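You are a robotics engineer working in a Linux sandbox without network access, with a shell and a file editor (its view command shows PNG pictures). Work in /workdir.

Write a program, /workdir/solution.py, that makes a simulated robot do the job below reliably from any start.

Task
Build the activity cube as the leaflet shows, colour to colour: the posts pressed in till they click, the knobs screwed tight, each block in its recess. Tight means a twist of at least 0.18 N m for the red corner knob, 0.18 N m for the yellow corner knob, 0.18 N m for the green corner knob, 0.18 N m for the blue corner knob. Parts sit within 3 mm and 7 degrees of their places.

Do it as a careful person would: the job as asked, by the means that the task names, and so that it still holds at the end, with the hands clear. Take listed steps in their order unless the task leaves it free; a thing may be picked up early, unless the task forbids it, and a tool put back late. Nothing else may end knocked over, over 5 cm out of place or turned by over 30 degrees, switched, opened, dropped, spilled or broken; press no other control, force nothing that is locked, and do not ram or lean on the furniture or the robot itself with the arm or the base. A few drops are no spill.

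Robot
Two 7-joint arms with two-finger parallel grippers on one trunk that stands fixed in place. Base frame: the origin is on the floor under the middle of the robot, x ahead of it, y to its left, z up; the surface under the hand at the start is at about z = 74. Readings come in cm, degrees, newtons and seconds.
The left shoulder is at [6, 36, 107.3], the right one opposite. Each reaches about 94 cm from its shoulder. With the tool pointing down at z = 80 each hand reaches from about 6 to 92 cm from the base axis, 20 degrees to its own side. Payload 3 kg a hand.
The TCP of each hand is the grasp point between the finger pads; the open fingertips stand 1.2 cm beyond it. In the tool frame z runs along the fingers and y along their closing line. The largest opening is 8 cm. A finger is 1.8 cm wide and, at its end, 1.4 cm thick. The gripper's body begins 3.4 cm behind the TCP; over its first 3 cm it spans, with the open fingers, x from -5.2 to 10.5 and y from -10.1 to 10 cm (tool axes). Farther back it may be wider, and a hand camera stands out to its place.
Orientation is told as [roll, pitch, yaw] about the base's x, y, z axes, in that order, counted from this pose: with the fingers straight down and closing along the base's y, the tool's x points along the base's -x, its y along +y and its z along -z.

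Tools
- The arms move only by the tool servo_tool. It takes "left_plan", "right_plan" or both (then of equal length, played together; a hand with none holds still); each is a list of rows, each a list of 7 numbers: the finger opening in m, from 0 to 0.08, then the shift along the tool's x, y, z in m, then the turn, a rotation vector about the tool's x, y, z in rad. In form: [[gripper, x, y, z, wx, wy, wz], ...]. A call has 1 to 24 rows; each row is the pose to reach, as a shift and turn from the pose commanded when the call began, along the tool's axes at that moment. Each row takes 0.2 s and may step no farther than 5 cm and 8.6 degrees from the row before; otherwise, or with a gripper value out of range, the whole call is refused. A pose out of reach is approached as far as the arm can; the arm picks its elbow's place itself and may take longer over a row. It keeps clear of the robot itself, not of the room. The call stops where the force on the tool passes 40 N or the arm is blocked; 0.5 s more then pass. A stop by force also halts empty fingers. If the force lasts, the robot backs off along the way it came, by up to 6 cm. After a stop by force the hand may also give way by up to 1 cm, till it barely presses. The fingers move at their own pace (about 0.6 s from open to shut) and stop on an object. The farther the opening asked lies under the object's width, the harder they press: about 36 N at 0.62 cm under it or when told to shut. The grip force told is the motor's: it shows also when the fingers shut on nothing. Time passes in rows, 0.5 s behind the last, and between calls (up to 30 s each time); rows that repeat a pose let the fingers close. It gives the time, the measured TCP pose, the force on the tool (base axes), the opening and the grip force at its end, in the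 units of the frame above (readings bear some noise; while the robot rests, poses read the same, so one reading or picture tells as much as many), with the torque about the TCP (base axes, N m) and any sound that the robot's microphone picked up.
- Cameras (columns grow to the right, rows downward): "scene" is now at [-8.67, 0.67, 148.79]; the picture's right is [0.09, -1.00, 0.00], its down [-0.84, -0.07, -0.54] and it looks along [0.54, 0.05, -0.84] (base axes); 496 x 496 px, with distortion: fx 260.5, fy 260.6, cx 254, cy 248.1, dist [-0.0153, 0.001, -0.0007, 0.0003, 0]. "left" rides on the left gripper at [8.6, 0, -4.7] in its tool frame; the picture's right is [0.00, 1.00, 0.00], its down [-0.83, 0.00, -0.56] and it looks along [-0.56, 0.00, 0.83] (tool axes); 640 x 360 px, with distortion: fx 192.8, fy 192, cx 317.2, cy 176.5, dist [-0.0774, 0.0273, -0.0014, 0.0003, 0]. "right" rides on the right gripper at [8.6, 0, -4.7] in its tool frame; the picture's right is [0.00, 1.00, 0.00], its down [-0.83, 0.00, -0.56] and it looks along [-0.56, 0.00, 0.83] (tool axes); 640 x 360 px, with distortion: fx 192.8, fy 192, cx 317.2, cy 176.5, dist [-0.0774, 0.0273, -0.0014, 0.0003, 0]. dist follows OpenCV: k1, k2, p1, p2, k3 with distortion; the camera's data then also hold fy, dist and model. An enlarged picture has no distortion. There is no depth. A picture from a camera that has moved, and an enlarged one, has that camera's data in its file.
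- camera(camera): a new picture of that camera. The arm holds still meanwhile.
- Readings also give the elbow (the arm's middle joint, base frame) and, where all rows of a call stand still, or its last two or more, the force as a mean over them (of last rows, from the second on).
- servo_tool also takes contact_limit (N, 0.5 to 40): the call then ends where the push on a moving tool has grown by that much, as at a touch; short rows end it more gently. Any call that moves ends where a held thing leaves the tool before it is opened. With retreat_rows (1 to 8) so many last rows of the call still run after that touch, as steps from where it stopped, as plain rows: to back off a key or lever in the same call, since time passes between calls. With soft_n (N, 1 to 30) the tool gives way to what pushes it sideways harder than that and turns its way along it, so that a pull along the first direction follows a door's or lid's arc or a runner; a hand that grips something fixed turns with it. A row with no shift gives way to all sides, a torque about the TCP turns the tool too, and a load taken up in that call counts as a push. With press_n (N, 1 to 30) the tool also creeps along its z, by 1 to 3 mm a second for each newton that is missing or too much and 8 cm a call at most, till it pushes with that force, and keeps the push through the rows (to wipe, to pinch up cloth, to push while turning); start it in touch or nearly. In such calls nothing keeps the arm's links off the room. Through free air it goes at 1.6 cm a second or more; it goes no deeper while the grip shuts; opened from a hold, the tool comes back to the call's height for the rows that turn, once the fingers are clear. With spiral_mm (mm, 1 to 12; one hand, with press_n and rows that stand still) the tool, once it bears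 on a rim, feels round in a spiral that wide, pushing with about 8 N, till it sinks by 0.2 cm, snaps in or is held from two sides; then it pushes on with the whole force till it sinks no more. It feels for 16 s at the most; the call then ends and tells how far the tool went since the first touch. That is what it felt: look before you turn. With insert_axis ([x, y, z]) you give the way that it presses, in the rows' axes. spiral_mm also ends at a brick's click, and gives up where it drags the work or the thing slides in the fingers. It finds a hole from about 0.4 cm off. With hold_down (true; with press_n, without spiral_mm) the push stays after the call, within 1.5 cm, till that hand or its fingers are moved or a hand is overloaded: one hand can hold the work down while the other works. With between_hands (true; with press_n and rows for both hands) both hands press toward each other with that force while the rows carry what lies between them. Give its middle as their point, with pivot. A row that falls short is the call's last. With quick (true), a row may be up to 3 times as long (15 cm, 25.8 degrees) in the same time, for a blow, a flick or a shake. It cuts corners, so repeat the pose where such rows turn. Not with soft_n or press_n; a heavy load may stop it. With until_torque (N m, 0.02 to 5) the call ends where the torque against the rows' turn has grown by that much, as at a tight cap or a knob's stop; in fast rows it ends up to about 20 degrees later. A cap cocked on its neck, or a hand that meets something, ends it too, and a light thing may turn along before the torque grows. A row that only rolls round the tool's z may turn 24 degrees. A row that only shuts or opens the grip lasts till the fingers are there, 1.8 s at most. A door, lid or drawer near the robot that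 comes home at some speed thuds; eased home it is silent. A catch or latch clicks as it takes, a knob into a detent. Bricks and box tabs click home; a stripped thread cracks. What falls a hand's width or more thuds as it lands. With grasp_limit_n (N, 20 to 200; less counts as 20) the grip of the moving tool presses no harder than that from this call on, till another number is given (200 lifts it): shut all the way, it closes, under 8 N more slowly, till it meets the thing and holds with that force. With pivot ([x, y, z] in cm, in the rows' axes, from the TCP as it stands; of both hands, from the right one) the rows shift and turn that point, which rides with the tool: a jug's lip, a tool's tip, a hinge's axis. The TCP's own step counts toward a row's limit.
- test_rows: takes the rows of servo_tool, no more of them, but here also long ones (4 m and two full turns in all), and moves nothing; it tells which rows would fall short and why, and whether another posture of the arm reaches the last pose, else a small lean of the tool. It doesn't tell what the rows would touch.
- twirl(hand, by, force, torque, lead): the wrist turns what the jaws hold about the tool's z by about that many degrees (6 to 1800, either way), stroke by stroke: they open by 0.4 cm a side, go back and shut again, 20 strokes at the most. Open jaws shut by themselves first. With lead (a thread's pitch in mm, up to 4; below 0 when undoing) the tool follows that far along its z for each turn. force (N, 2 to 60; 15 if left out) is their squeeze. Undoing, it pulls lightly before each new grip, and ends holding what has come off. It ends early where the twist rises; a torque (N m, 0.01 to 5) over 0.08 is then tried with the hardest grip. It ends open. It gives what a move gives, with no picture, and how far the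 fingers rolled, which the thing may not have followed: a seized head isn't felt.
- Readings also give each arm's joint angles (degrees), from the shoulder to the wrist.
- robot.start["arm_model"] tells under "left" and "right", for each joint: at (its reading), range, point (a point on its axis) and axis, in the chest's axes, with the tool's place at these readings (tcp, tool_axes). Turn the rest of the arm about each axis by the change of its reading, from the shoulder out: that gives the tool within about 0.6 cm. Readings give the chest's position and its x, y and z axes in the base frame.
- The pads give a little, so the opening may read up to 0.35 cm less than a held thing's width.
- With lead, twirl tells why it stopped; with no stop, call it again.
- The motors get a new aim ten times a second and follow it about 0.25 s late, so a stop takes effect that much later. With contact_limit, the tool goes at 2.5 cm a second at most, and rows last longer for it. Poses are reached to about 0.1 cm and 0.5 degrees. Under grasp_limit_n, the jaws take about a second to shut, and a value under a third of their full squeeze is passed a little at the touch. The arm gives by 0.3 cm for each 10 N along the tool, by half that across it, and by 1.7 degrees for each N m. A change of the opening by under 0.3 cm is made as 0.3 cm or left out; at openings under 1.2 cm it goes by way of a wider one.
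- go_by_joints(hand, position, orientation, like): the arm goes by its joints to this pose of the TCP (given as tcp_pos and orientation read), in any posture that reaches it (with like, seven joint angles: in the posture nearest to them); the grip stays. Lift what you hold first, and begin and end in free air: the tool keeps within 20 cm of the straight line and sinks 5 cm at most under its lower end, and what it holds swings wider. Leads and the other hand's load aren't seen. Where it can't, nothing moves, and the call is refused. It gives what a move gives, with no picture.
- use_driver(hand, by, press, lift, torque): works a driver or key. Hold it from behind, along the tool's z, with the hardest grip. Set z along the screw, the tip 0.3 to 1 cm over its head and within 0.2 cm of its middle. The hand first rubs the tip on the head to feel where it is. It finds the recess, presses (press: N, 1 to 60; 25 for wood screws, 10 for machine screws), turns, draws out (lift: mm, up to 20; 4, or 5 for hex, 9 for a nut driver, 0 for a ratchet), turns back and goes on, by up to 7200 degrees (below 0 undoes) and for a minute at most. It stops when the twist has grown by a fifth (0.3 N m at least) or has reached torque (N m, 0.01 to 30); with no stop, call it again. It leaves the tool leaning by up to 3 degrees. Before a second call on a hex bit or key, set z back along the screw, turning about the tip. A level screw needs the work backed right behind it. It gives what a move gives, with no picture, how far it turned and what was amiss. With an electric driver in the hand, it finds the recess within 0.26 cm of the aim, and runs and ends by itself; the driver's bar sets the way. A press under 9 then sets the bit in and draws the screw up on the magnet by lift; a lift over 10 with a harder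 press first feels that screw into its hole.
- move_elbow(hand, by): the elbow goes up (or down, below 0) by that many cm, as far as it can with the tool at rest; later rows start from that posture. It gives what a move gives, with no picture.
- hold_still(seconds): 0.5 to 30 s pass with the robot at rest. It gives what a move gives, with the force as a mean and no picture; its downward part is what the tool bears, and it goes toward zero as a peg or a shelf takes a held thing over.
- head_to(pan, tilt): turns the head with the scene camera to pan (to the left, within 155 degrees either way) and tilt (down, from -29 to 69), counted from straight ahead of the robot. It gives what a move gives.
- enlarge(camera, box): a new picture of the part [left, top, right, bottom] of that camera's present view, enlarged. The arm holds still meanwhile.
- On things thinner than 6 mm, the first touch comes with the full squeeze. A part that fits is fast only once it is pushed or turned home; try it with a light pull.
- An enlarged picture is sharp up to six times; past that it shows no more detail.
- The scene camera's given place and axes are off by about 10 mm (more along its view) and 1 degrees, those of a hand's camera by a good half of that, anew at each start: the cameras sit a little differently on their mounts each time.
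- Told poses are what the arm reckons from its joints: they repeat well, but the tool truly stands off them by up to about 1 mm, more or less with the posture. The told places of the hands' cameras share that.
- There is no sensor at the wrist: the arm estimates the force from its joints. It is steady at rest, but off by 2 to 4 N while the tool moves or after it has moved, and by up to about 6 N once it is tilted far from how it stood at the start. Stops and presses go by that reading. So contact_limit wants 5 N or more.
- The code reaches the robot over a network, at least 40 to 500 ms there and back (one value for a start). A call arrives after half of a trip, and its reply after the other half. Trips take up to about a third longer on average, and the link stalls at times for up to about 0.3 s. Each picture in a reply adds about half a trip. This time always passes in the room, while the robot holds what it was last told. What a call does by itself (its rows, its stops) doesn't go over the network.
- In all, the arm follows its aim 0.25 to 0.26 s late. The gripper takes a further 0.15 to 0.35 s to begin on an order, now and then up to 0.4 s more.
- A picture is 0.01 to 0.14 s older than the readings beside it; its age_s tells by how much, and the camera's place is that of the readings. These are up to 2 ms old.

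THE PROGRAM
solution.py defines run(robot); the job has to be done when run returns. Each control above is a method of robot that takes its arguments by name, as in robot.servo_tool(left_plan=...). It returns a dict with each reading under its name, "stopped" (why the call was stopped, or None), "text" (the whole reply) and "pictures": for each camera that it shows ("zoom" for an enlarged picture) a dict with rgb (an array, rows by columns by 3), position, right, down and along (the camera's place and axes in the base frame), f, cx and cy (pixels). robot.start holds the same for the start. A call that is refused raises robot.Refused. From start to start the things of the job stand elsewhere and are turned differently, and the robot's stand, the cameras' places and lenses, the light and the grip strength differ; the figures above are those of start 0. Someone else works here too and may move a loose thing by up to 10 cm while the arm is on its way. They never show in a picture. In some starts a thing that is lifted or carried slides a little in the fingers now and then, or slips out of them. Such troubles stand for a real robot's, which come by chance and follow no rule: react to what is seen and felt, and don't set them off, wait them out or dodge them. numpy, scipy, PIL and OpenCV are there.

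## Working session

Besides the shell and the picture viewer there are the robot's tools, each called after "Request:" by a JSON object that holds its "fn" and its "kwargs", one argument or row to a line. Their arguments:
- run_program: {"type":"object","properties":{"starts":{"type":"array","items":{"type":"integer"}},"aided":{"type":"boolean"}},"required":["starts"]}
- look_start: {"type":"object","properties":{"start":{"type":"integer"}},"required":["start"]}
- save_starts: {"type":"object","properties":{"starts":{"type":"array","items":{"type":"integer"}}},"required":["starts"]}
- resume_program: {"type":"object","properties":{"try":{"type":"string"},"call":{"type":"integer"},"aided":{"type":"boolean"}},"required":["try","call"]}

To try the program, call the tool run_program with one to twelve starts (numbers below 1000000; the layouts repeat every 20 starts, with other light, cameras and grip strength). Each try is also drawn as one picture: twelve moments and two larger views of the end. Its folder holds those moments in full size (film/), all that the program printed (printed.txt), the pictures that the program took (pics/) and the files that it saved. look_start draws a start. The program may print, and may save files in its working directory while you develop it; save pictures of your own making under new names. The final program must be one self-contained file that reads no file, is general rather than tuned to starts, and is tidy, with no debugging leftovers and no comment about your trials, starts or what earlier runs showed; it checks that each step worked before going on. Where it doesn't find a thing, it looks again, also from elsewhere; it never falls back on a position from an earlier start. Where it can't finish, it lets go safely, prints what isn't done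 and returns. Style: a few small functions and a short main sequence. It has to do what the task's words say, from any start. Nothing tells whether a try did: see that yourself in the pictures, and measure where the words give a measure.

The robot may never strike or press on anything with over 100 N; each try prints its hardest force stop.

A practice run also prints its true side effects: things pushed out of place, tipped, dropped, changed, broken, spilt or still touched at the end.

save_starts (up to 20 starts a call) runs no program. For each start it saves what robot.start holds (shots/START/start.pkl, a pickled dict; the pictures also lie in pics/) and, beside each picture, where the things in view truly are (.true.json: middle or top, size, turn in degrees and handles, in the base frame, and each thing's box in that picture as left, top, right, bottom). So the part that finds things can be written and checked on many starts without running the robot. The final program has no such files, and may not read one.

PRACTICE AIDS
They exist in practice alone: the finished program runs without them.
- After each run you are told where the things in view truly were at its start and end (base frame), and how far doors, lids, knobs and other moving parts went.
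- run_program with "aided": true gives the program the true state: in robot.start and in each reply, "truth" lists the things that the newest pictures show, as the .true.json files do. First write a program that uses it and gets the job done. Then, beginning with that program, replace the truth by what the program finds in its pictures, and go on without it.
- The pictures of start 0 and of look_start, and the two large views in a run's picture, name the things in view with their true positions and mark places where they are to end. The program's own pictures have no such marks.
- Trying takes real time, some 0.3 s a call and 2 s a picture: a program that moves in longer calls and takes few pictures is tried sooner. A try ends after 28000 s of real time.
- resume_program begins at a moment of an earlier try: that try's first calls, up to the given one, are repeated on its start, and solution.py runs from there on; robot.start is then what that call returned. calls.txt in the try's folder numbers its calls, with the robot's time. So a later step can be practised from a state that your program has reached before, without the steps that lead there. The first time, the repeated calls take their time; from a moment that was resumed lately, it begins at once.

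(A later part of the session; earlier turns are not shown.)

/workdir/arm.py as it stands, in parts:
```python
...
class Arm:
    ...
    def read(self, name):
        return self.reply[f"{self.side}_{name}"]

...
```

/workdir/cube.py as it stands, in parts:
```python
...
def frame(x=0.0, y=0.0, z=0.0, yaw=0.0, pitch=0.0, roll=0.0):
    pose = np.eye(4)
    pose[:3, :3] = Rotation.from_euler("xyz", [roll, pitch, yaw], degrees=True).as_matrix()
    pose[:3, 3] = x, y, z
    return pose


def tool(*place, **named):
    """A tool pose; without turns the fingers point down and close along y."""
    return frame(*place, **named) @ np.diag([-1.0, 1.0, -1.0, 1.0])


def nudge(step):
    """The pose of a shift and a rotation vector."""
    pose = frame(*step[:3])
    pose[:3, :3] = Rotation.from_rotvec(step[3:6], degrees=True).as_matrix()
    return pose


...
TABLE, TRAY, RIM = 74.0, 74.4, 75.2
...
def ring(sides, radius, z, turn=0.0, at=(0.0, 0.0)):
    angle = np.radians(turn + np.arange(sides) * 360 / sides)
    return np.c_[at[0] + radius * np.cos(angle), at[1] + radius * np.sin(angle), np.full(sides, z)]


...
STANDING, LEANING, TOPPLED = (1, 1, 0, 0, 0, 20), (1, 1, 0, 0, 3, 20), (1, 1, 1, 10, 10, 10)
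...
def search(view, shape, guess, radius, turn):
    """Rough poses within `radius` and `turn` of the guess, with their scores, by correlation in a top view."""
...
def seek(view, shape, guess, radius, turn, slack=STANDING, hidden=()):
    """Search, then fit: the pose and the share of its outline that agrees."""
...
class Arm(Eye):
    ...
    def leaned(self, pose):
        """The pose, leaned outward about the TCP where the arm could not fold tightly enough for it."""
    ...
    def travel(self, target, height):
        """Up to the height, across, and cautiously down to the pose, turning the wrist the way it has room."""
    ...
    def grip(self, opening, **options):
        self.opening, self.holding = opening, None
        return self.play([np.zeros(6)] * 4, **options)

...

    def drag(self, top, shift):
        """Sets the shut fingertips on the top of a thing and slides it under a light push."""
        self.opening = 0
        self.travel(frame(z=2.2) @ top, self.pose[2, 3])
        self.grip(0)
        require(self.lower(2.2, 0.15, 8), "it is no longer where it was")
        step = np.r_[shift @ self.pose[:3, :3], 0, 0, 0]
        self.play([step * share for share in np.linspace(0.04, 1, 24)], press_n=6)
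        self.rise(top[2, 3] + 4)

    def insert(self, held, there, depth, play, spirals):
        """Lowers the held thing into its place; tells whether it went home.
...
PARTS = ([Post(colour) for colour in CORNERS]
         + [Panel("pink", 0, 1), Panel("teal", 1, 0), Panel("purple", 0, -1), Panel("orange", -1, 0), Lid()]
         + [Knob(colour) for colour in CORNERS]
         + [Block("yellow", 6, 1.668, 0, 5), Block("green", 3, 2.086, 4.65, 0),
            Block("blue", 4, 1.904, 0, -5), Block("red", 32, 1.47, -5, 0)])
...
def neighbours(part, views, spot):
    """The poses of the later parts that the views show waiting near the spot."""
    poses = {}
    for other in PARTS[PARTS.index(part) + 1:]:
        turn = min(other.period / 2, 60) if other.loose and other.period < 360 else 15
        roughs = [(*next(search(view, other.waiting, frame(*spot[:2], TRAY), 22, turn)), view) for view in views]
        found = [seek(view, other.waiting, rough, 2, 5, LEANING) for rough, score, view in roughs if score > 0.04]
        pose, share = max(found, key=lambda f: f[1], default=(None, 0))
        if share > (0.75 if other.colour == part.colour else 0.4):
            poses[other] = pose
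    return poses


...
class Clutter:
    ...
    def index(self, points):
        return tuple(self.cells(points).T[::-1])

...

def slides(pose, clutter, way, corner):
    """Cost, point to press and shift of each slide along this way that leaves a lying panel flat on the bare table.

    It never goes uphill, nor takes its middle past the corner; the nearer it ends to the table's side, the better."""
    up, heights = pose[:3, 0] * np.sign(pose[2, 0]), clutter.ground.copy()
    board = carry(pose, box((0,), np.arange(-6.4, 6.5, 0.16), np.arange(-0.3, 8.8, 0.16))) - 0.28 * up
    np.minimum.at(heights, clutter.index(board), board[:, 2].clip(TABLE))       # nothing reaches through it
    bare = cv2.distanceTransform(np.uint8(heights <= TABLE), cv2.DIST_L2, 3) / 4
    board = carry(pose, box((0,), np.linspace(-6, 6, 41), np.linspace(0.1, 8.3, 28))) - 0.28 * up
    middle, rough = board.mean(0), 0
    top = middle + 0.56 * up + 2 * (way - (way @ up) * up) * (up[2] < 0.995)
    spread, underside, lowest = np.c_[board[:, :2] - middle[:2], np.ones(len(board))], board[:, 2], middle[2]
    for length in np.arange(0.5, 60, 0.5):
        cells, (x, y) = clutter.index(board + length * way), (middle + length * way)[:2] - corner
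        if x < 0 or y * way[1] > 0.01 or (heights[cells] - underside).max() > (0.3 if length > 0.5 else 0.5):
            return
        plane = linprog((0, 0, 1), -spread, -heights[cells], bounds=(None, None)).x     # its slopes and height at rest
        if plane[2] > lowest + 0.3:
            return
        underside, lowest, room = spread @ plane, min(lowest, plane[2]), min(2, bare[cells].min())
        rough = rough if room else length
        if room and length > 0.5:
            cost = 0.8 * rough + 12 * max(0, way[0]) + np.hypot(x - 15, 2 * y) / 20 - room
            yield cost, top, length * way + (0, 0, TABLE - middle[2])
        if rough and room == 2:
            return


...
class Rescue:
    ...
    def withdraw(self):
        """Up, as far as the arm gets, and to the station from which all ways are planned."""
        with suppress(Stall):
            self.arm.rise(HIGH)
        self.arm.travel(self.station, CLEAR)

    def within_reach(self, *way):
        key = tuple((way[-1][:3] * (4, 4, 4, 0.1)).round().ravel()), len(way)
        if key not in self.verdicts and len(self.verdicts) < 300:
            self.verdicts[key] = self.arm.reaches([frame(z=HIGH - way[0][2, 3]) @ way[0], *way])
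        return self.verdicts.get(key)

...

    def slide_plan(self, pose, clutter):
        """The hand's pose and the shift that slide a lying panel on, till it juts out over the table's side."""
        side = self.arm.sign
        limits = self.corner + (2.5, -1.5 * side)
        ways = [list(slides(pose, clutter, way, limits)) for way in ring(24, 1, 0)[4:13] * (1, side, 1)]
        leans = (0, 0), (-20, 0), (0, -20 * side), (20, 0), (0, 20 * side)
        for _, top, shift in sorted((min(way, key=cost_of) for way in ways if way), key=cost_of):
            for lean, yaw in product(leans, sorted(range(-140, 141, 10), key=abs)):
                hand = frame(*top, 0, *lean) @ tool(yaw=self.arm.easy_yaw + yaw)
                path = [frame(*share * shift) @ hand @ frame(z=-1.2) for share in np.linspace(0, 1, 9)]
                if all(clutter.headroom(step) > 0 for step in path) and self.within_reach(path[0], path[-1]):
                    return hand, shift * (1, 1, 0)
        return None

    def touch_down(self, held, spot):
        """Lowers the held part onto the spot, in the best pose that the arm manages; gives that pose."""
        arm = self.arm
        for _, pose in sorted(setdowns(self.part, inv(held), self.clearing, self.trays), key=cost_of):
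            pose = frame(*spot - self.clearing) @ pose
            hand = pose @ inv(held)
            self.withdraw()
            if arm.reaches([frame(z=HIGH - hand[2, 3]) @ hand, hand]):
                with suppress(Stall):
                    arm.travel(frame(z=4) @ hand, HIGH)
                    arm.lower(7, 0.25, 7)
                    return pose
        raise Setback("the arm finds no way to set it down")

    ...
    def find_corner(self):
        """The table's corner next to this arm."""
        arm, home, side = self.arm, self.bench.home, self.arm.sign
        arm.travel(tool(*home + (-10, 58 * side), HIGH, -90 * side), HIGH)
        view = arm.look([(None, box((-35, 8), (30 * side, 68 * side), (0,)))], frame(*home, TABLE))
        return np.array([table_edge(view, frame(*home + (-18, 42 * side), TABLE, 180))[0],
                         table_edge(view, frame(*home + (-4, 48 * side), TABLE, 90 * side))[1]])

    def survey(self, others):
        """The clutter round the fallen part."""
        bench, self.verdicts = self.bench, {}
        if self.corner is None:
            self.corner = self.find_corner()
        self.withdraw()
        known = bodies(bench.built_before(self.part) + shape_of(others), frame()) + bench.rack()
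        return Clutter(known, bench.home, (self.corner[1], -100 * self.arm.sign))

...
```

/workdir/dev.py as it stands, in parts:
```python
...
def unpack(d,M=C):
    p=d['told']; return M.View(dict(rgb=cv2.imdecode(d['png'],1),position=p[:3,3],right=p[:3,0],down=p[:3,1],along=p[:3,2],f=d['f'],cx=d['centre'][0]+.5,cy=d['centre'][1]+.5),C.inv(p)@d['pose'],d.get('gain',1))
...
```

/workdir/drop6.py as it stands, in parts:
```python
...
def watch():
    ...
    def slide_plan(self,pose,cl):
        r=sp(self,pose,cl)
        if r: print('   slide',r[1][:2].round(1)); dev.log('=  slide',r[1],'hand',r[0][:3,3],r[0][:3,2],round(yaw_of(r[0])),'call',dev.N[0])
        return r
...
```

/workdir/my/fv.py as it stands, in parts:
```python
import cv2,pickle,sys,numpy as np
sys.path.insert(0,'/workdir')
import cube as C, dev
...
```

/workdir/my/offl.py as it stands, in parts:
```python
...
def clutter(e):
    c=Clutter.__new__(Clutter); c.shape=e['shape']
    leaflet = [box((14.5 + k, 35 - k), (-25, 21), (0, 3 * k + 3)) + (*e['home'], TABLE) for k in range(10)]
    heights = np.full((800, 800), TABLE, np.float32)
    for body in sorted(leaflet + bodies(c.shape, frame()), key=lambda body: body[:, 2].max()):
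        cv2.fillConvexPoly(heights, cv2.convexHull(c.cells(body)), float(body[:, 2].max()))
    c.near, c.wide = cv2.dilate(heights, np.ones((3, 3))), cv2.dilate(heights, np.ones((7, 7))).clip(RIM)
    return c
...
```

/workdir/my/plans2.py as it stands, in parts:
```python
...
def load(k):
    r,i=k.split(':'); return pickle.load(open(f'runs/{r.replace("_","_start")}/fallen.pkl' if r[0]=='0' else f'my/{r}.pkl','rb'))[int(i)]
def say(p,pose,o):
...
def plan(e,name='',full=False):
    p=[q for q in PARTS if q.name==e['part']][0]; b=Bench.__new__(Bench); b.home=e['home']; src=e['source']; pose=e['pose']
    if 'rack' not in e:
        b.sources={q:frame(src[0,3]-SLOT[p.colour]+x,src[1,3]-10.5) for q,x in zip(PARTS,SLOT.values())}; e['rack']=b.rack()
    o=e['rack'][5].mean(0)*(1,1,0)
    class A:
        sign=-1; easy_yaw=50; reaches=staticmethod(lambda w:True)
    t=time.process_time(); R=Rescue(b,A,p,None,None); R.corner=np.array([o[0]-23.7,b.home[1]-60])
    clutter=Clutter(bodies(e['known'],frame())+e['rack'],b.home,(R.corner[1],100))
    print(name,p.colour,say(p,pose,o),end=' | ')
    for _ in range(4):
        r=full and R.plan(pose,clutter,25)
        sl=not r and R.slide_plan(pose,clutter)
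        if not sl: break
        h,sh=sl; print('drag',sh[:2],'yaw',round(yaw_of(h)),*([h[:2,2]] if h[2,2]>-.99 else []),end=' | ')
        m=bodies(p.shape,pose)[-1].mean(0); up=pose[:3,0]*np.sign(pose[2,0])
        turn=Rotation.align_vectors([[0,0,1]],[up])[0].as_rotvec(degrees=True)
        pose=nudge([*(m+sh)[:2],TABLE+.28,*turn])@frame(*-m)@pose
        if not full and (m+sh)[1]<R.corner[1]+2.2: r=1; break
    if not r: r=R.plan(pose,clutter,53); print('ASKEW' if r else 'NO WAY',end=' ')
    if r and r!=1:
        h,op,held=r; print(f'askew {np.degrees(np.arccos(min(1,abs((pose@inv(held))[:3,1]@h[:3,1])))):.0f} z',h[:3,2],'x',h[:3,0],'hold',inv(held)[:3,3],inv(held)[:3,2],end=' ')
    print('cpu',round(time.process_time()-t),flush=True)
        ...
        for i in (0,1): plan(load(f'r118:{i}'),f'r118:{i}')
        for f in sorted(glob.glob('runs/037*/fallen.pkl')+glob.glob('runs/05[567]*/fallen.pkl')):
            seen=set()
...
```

```bash
cd /workdir; cat > my/nb.py <<'E'
import sys,pickle,numpy as np
sys.path.insert(0,'/workdir')
import cube as C, dev
from cube import *
np.set_printoptions(suppress=True,precision=1,linewidth=220)
for k in sys.argv[1:]:
    r,i=k.split(':'); e=pickle.load(open(f'runs/{r.replace("_","_start")}/fallen.pkl','rb'))[int(i)]
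    p=[q for q in PARTS if q.name==e['part']][0]; views=[dev.unpack(v) for v in e['views']]; spot=e['landing']+(0,0,3)
    for other in PARTS[PARTS.index(p)+1:8]:
        roughs=[(*next(search(view,other.waiting,frame(*spot[:2],TRAY),22,15)),view) for view in views]
        out=[]
        for rough,score,view in roughs:
            pose,share=seek(view,other.waiting,rough,2,5,LEANING) if score>.04 else (rough,0)
            out.append(f'{score:.2f} {share:.2f} {pose[:2,3]}')
        print(k,other.name,' | '.join(out))
E
python my/nb.py 059_36:0 059_36:1 059_36:2 059_36:4 059_28:0; python my/fv.py 059_start36:0 2>&1 | tail -2; cat my/fv.py
```

```text
059_36:0 teal panel 0.03 0.00 [ 60.5 -42.3] | 0.25 0.33 [ 70.6 -19.2] | 0.29 0.65 [ 71.1 -21.2] | 0.33 0.44 [ 71.2 -21.4] | 0.19 0.88 [ 70.7 -21.3]
059_36:0 purple panel 0.00 0.00 [ 38.1 -27.1] | 0.01 0.00 [ 52.9 -27.9] | 0.00 0.00 [65.7 -1.5] | 0.02 0.00 [ 50.9 -21.5] | 0.00 0.00 [ 54.1 -20.7]
059_36:0 orange panel 0.03 0.00 [ 38.5 -21.1] | 0.04 0.00 [56.1 -1.5] | 0.31 0.96 [ 64.5 -21.3] | 0.32 0.87 [ 64.5 -21.3] | 0.15 0.44 [ 64.4 -18.4]
059_36:1 teal panel 0.03 0.00 [ 46.9 -30.7] | 0.26 0.85 [ 71.  -21.3] | 0.30 0.63 [ 71.5 -21.3] | 0.32 0.44 [ 71.7 -21.4] | 0.18 0.88 [ 71.1 -21.4]
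059_36:1 purple panel 0.00 0.00 [ 38.5 -26.7] | 0.01 0.00 [ 52.5 -30.7] | 0.00 0.00 [ 52.1 -23.1] | 0.04 0.00 [ 50.5 -21.5] | 0.00 0.00 [ 54.5 -18.7]
059_36:1 orange panel 0.03 0.00 [ 38.9 -21.1] | 0.04 0.14 [58.3  0.1] | 0.30 0.96 [ 64.8 -21.3] | 0.33 0.92 [ 64.9 -21.3] | 0.17 0.42 [ 64.9 -14.9]
059_36:2 teal panel 0.03 0.00 [ 46.5 -30.7] | 0.28 0.90 [ 71.4 -21.5] | 0.28 0.64 [ 72.  -21.4] | 0.32 0.39 [ 72.1 -21.5] | 0.19 0.90 [ 71.5 -21.5]
059_36:2 purple panel 0.01 0.00 [ 49.3 -21.1] | 0.01 0.00 [77.7  0.9] | 0.00 0.00 [ 51.3 -22.7] | 0.06 0.66 [ 52.9 -21.3] | 0.00 0.00 [ 54.9 -20.3]
059_36:2 orange panel 0.03 0.00 [ 38.5 -21.1] | 0.04 0.00 [56.1 -1.5] | 0.28 0.96 [ 65.3 -21.4] | 0.33 0.87 [ 65.3 -21.4] | 0.18 0.44 [ 65.3 -18.5]
059_36:4 teal panel 0.03 0.00 [ 62.1 -41.9] | 0.25 0.88 [ 70.5 -20.2] | 0.28 0.62 [ 70.6 -20.2] | 0.32 0.42 [ 71.1 -20.3] | 0.19 0.88 [ 70.5 -20.3]
059_36:4 purple panel 0.02 0.00 [ 49.3 -30.3] | 0.03 0.00 [ 50.9 -25.1] | 0.00 0.00 [66.1  0.5] | 0.03 0.00 [ 49.7 -20.7] | 0.01 0.00 [ 48.9 -20.7]
059_36:4 orange panel 0.03 0.00 [ 38.5 -21.1] | 0.04 0.00 [56.1 -0.7] | 0.28 0.96 [ 64.3 -20.3] | 0.33 0.93 [ 64.3 -20.3] | 0.15 0.47 [ 64.3 -13.9]
059_28:0 teal panel 0.01 0.00 [ 62.8 -33. ] | 0.13 0.19 [ 68.6 -17.5] | 0.28 0.69 [ 71.2 -14.1] | 0.32 0.53 [ 71.3 -14.3] | 0.21 0.87 [ 70.6 -14.2]
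059_28:0 purple panel 0.20 0.78 [ 52.  -14.2] | 0.19 0.94 [ 52.  -14.2] | 0.00 0.00 [38.8 -6.6] | 0.02 0.00 [ 52.  -14.6] | 0.08 0.64 [ 52.  -14.3]
059_28:0 orange panel 0.06 0.52 [ 64.4 -14.1] | 0.05 0.12 [53.   4.7] | 0.16 0.57 [ 65.  -14.2] | 0.15 0.67 [ 64.5 -14.2] | 0.07 0.46 [ 64.4 -14.3]
                  ~~~~^^^^^^^^^^^^^^^^^^^^^^^^^^^^^^^^^^^^^^^^^^^^^^^
FileNotFoundError: [Errno 2] No such file or directory: 'runs/059_startstart36/fallen.pkl'
import cv2,pickle,sys,numpy as np
sys.path.insert(0,'/workdir')
import cube as C, dev
ims=[]
for a in sys.argv[1:]:
    run,i=a.split(':'); r,s=run.split('_')
    e=pickle.load(open(f'runs/{int(r):03d}_start{s}/fallen.pkl','rb'))[int(i)]
    p=[q for q in C.PARTS if q.name==e['part']][0]; row=[]
    for v in e.get('views',[]):
        im=np.ascontiguousarray(cv2.imdecode(v['png'],1)[:,:,::-1]); V=dev.unpack(v)
        if 'pose' in e:
            for b in C.bodies(p.shape,e['pose']):
                px,o=C.hull_of(V,b); cv2.polylines(im,[np.int32(px[o])],True,(0,0,0),1)
        row.append(cv2.resize(im,(480,270),interpolation=cv2.INTER_AREA))
    ims.append(np.hstack((row+[np.zeros((270,480,3),np.uint8)]*4)[:4]))
cv2.imwrite('my/a.png',np.vstack(ims))
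```

```bash
cd /workdir; sed -i 's/if score>.04 else/if score>.012 else/' my/nb.py; python my/nb.py 059_36:0 059_36:1 059_36:3 059_36:4 059_36:5 | grep purple; python my/fv.py 59_36:0 59_36:4
```

```text
059_36:0 purple panel 0.00 0.00 [ 38.1 -27.1] | 0.01 0.00 [ 52.9 -27.9] | 0.00 0.00 [65.7 -1.5] | 0.02 0.59 [ 52.1 -21.3] | 0.00 0.00 [ 54.1 -20.7]
059_36:1 purple panel 0.00 0.00 [ 38.5 -26.7] | 0.01 0.00 [ 52.5 -30.7] | 0.00 0.00 [ 52.1 -23.1] | 0.04 0.66 [ 52.5 -21.3] | 0.00 0.00 [ 54.5 -18.7]
059_36:3 purple panel 0.03 0.51 [ 51.1 -20.4] | 0.04 0.30 [ 51.3 -23.3] | 0.00 0.00 [63.3 -3.1] | 0.01 0.19 [ 51.2 -21.7] | 0.00 0.00 [ 48.5 -15.9]
059_36:4 purple panel 0.02 0.14 [ 51.4 -28.3] | 0.03 0.33 [ 51.8 -22. ] | 0.00 0.00 [66.1  0.5] | 0.03 0.63 [ 51.9 -20.4] | 0.01 0.00 [ 48.9 -20.7]
059_36:5 purple panel 0.02 0.49 [ 52.  -20.4] | 0.03 0.33 [ 52.1 -21.8] | 0.00 0.00 [ 52.5 -21.1] | 0.03 0.66 [ 52.3 -20.4] | 0.01 0.00 [ 51.7 -29.9]
```

View /workdir/my/a.png

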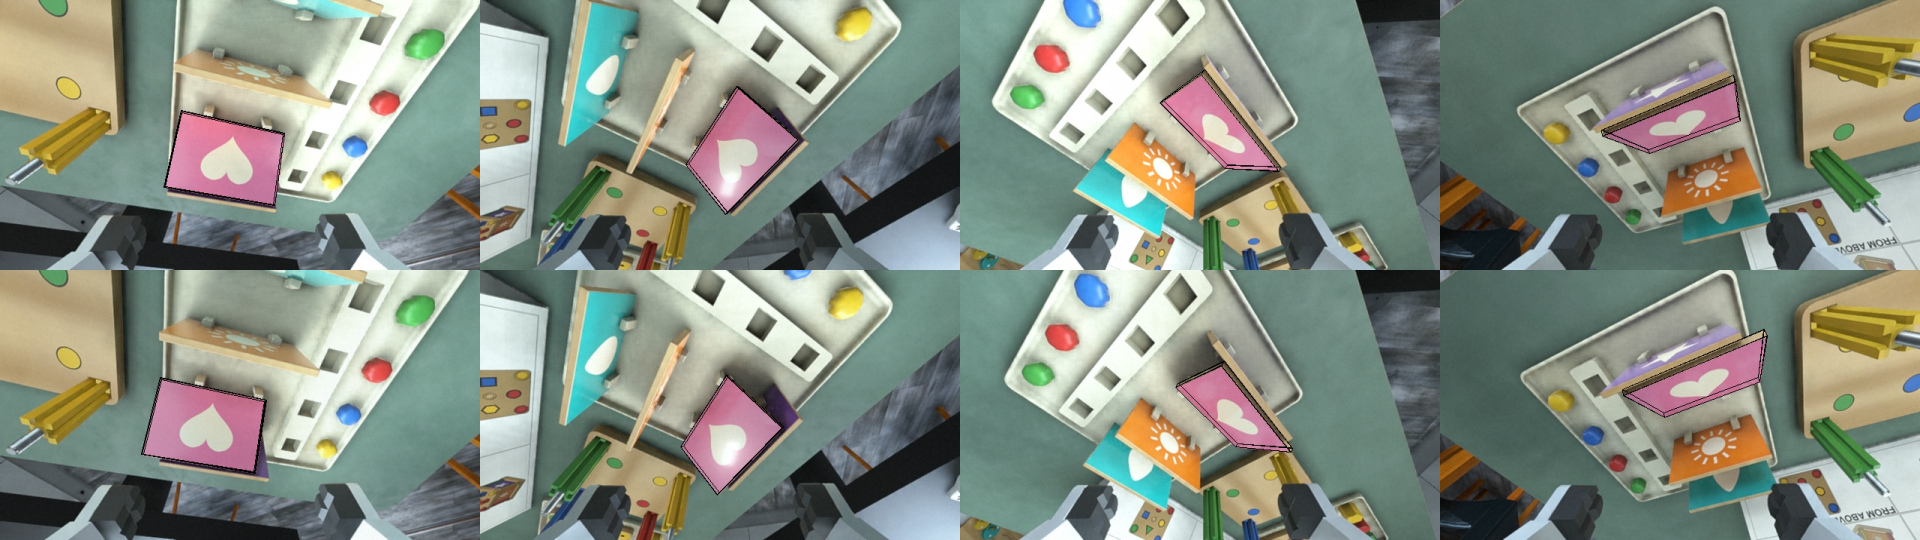

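```bash
cd /workdir; python - <<'E'
s=open('cube.py').read()
def rep(a,b):
    global s
    assert s.count(a)==1,(s.count(a),a)
    s=s.replace(a,b)
rep('''        turn = min(other.period / 2, 60) if other.loose and other.period < 360 else 15
''','''        turn = min(other.period / 2, 60) if other.loose and other.period < 360 else 15
        faint = 0.04 if other.loose else 0.01
''')
rep("for rough, score, view in roughs if score > 0.04]","for rough, score, view in roughs if score > faint]")
rep('''    def drag(self, top, shift):
        """Sets the shut fingertips on the top of a thing and slides it under a light push."""
        self.opening = 0
        self.travel(frame(z=2.2) @ top, self.pose[2, 3])
        self.grip(0)
''','''    def drag(self, top, shift, opening=0):
        """Sets the fingertips on the top of a thing and slides it under a light push."""
        self.opening = opening
        self.travel(frame(z=2.2) @ top, self.pose[2, 3])
        self.grip(opening)
''')
rep('''    top = middle + 0.56 * up + 2 * (way - (way @ up) * up) * (up[2] < 0.995)
''','''    top = middle + 0.56 * up + (way - (way @ up) * up) * (2 if up[2] < 0.995 else -1 * perched(pose))
''')
rep('''def slides(pose, clutter, way, corner):''','''def perched(pose):
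    """Whether the panel lies level on top of something."""
    return abs(pose[2, 0]) > 0.995 and pose[2, 3] > RIM


def slides(pose, clutter, way, corner):''')
old=s[s.index("    def slide_plan(self, pose, clutter):"):s.index("    def touch_down(self, held, spot):")]
rep(old,'''    def pressers(self, top, way, spread):
        """Poses of the hand on this point of a panel, the handiest first.

        Spread fingers stand in line with the way, the front one higher, so that its edge can't dip between pegs."""
        hands = [tool(yaw=self.arm.easy_yaw + yaw) for yaw in sorted(range(-140, 141, 10), key=abs)]
        if spread:
            return [nudge([*top, *2.5 * np.cross(way, (0, 0, 1))]) @ h for h in hands if abs(h[:3, 1] @ way) > 0.95]
        leans = (0, 0), (-20, 0), (0, -20 * self.arm.sign), (20, 0), (0, 20 * self.arm.sign)
        return [frame(*top, 0, *lean) @ hand for lean, hand in product(leans, hands)]

    def slide_plan(self, pose, clutter):
        """The hand's pose, shift and opening that slide a lying panel on, till it juts out over the table's side."""
        limits = self.corner + (2.5, -1.5 * self.arm.sign)
        ways = [list(slides(pose, clutter, way, limits)) for way in ring(24, 1, 0)[4:13] * (1, self.arm.sign, 1)]
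        best = sorted((min(way, key=cost_of) for way in ways if way), key=cost_of)
        for spread, (_, top, shift) in product((3.0, 0) if perched(pose) else (0,), best):
            across = shift * (1, 1, 0)
            for hand in self.pressers(top, across / norm(across), spread):
                path = [frame(*share * shift) @ hand @ frame(z=-1.2) for share in np.linspace(0, 1, 9)]
                away = self.arm.leaned(frame(z=10) @ path[-1])
                if min(map(clutter.headroom, path)) > 0 and self.within_reach(path[0], path[-1], away):
                    return hand, across, spread
        return None

''')
rep('''        bench, self.verdicts = self.bench, {}
        if self.corner is None:
            self.corner = self.find_corner()
        self.withdraw()
''','''        bench, self.verdicts = self.bench, {}
        self.withdraw()
        if self.corner is None:
            self.corner = self.find_corner()
            self.withdraw()
''')
open('cube.py','w').write(s)
p=open('my/plans2.py').read()
p=p.replace("reaches=staticmethod(lambda w:True)","reaches=staticmethod(lambda w:True); leaned=staticmethod(lambda p:p)").replace("h,sh=sl; print('drag',sh[:2],","h,sh,op=sl; print('drag',sh[:2],'SPREAD'*bool(op),").replace("runs/05[567]*","runs/05[5679]*")
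open('my/plans2.py','w').write(p)
d=open('drop6.py').read()
d=d.replace("print('   slide',r[1][:2].round(1))","print('   slide',r[1][:2].round(1),r[2])")
open('drop6.py','w').write(d)
E
python my/plans2.py 2>&1 | grep -E "sl [0-3] " | cut -c1-200
```

```text
r118:0 orange [-1.   8.3 77.2] sl 1 | drag [-20.  -0.] SPREAD yaw 80 | drag [  0. -34.]  yaw 50 | cpu 1
r118:1 orange [ 0.7  7.  77.3] sl 1 | drag [-21.7  -5.8] SPREAD yaw 90 | drag [  0. -27.]  yaw 50 | cpu 1
037_15:0 purple [-2.4 10.2 77.3] sl 0 | drag [-17.9  -4.8]  yaw 48 [0.3 0. ] | drag [  0. -31.]  yaw 50 | cpu 1
037_3:0 orange [-1.   9.1 77.2] sl 0 | drag [-19.8  -5.3] SPREAD yaw 90 | drag [  0.  -26.5]  yaw 50 | cpu 1
037_5:0 purple [-20.5  22.7  74.3] sl 0 | drag [-0.7 -0.7]  yaw 50 | drag [ 0. -1.]  yaw 50 | drag [ 0. -1.]  yaw 50 | NO WAY cpu 2
055_0:0 orange [-2.7  9.2 77.3] sl 1 | drag [-18.4  -4.9] SPREAD yaw 90 | drag [  0. -28.]  yaw 50 | cpu 1
055_8:0 purple [-2.4 -0.1 76.3] sl 0 | NO WAY cpu 2
055_9:1 purple [-6.8 25.5 76.3] sl 0 | NO WAY cpu 2
056_1:0 purple [-3.7  9.  77.3] sl 0 | drag [-17.4  -4.7]  yaw 48 [0.3 0. ] | drag [  0. -29.]  yaw 50 | cpu 1
056_12:0 orange [-3.7  9.7 77.3] sl 1 | drag [-17.4  -4.7] SPREAD yaw 90 | drag [  0. -31.]  yaw 50 | cpu 1
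056_2:0 orange [ 7.7  9.9 77.3] sl 1 | drag [ 12.8 -22.1] SPREAD yaw 40 | drag [-13.4 -13.4]  yaw 50 | cpu 1
056_3:3 orange [ 9.2  8.9 77.3] sl 0 | drag [ 10.8 -18.6] SPREAD yaw 40 | drag [ -3.5 -13. ]  yaw 50 | cpu 1
057_15:0 orange [-4.4 11.6 77.3] sl 0 | drag [-16.5  -0. ] SPREAD yaw 80 | drag [  0. -37.]  yaw 50 | cpu 1
057_21:0 purple [-3.3 11.4 77.3] sl 0 | drag [-17.5  -0. ]  yaw 48 [0.3 0. ] | drag [  0. -36.]  yaw 50 | cpu 1
057_23:0 orange [-3.6 11.1 77.3] sl 0 | drag [-17.5  -0. ] SPREAD yaw 80 | drag [  0.  -33.5]  yaw 50 | cpu 1
059_26:0 orange [-3.  10.9 77.3] sl 0 | drag [-17.4  -4.7] SPREAD yaw 90 | drag [  0.  -28.5]  yaw 50 | cpu 1
059_27:3 orange [-1.9 10.8 77.3] sl 0 | drag [-18.4  -4.9] SPREAD yaw 90 | drag [  0. -29.]  yaw 50 | cpu 1
059_31:0 purple [-5.6  9.8 77.3] sl 0 | drag [-14.2 -24.7] SPREAD yaw -20 | drag [  0.  -10.5]  yaw 50 | cpu 1
059_31:4 orange [-3.8 11.3 77.3] sl 0 | drag [-17.  -0.] SPREAD yaw 80 | drag [  0.  -36.5]  yaw 50 | cpu 1
059_32:4 orange [-3.4  9.7 77.2] sl 1 | drag [-17.5  -0. ] SPREAD yaw 80 | drag [  0. -35.]  yaw 50 | cpu 1
059_35:0 orange [-1.7 11.4 77.3] sl 0 | drag [-18.5  -0. ] SPREAD yaw 80 | drag [  0. -37.]  yaw 50 | cpu 1
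```

```bash
cd /workdir; sed -i 's/^PLANS=.*/PLANS=[{7:-1},{7:-1},{7:1},{5:1,7:-1},{6:1,7:-1},{4:-1,7:-1},{5:-1,7:1}]; SALT=4/' drop6.py; cp cube.py my/cube_v9f.py; cat solution.py
```

```text
import sys; sys.path.insert(0,'/workdir')
from drop6 import run
```

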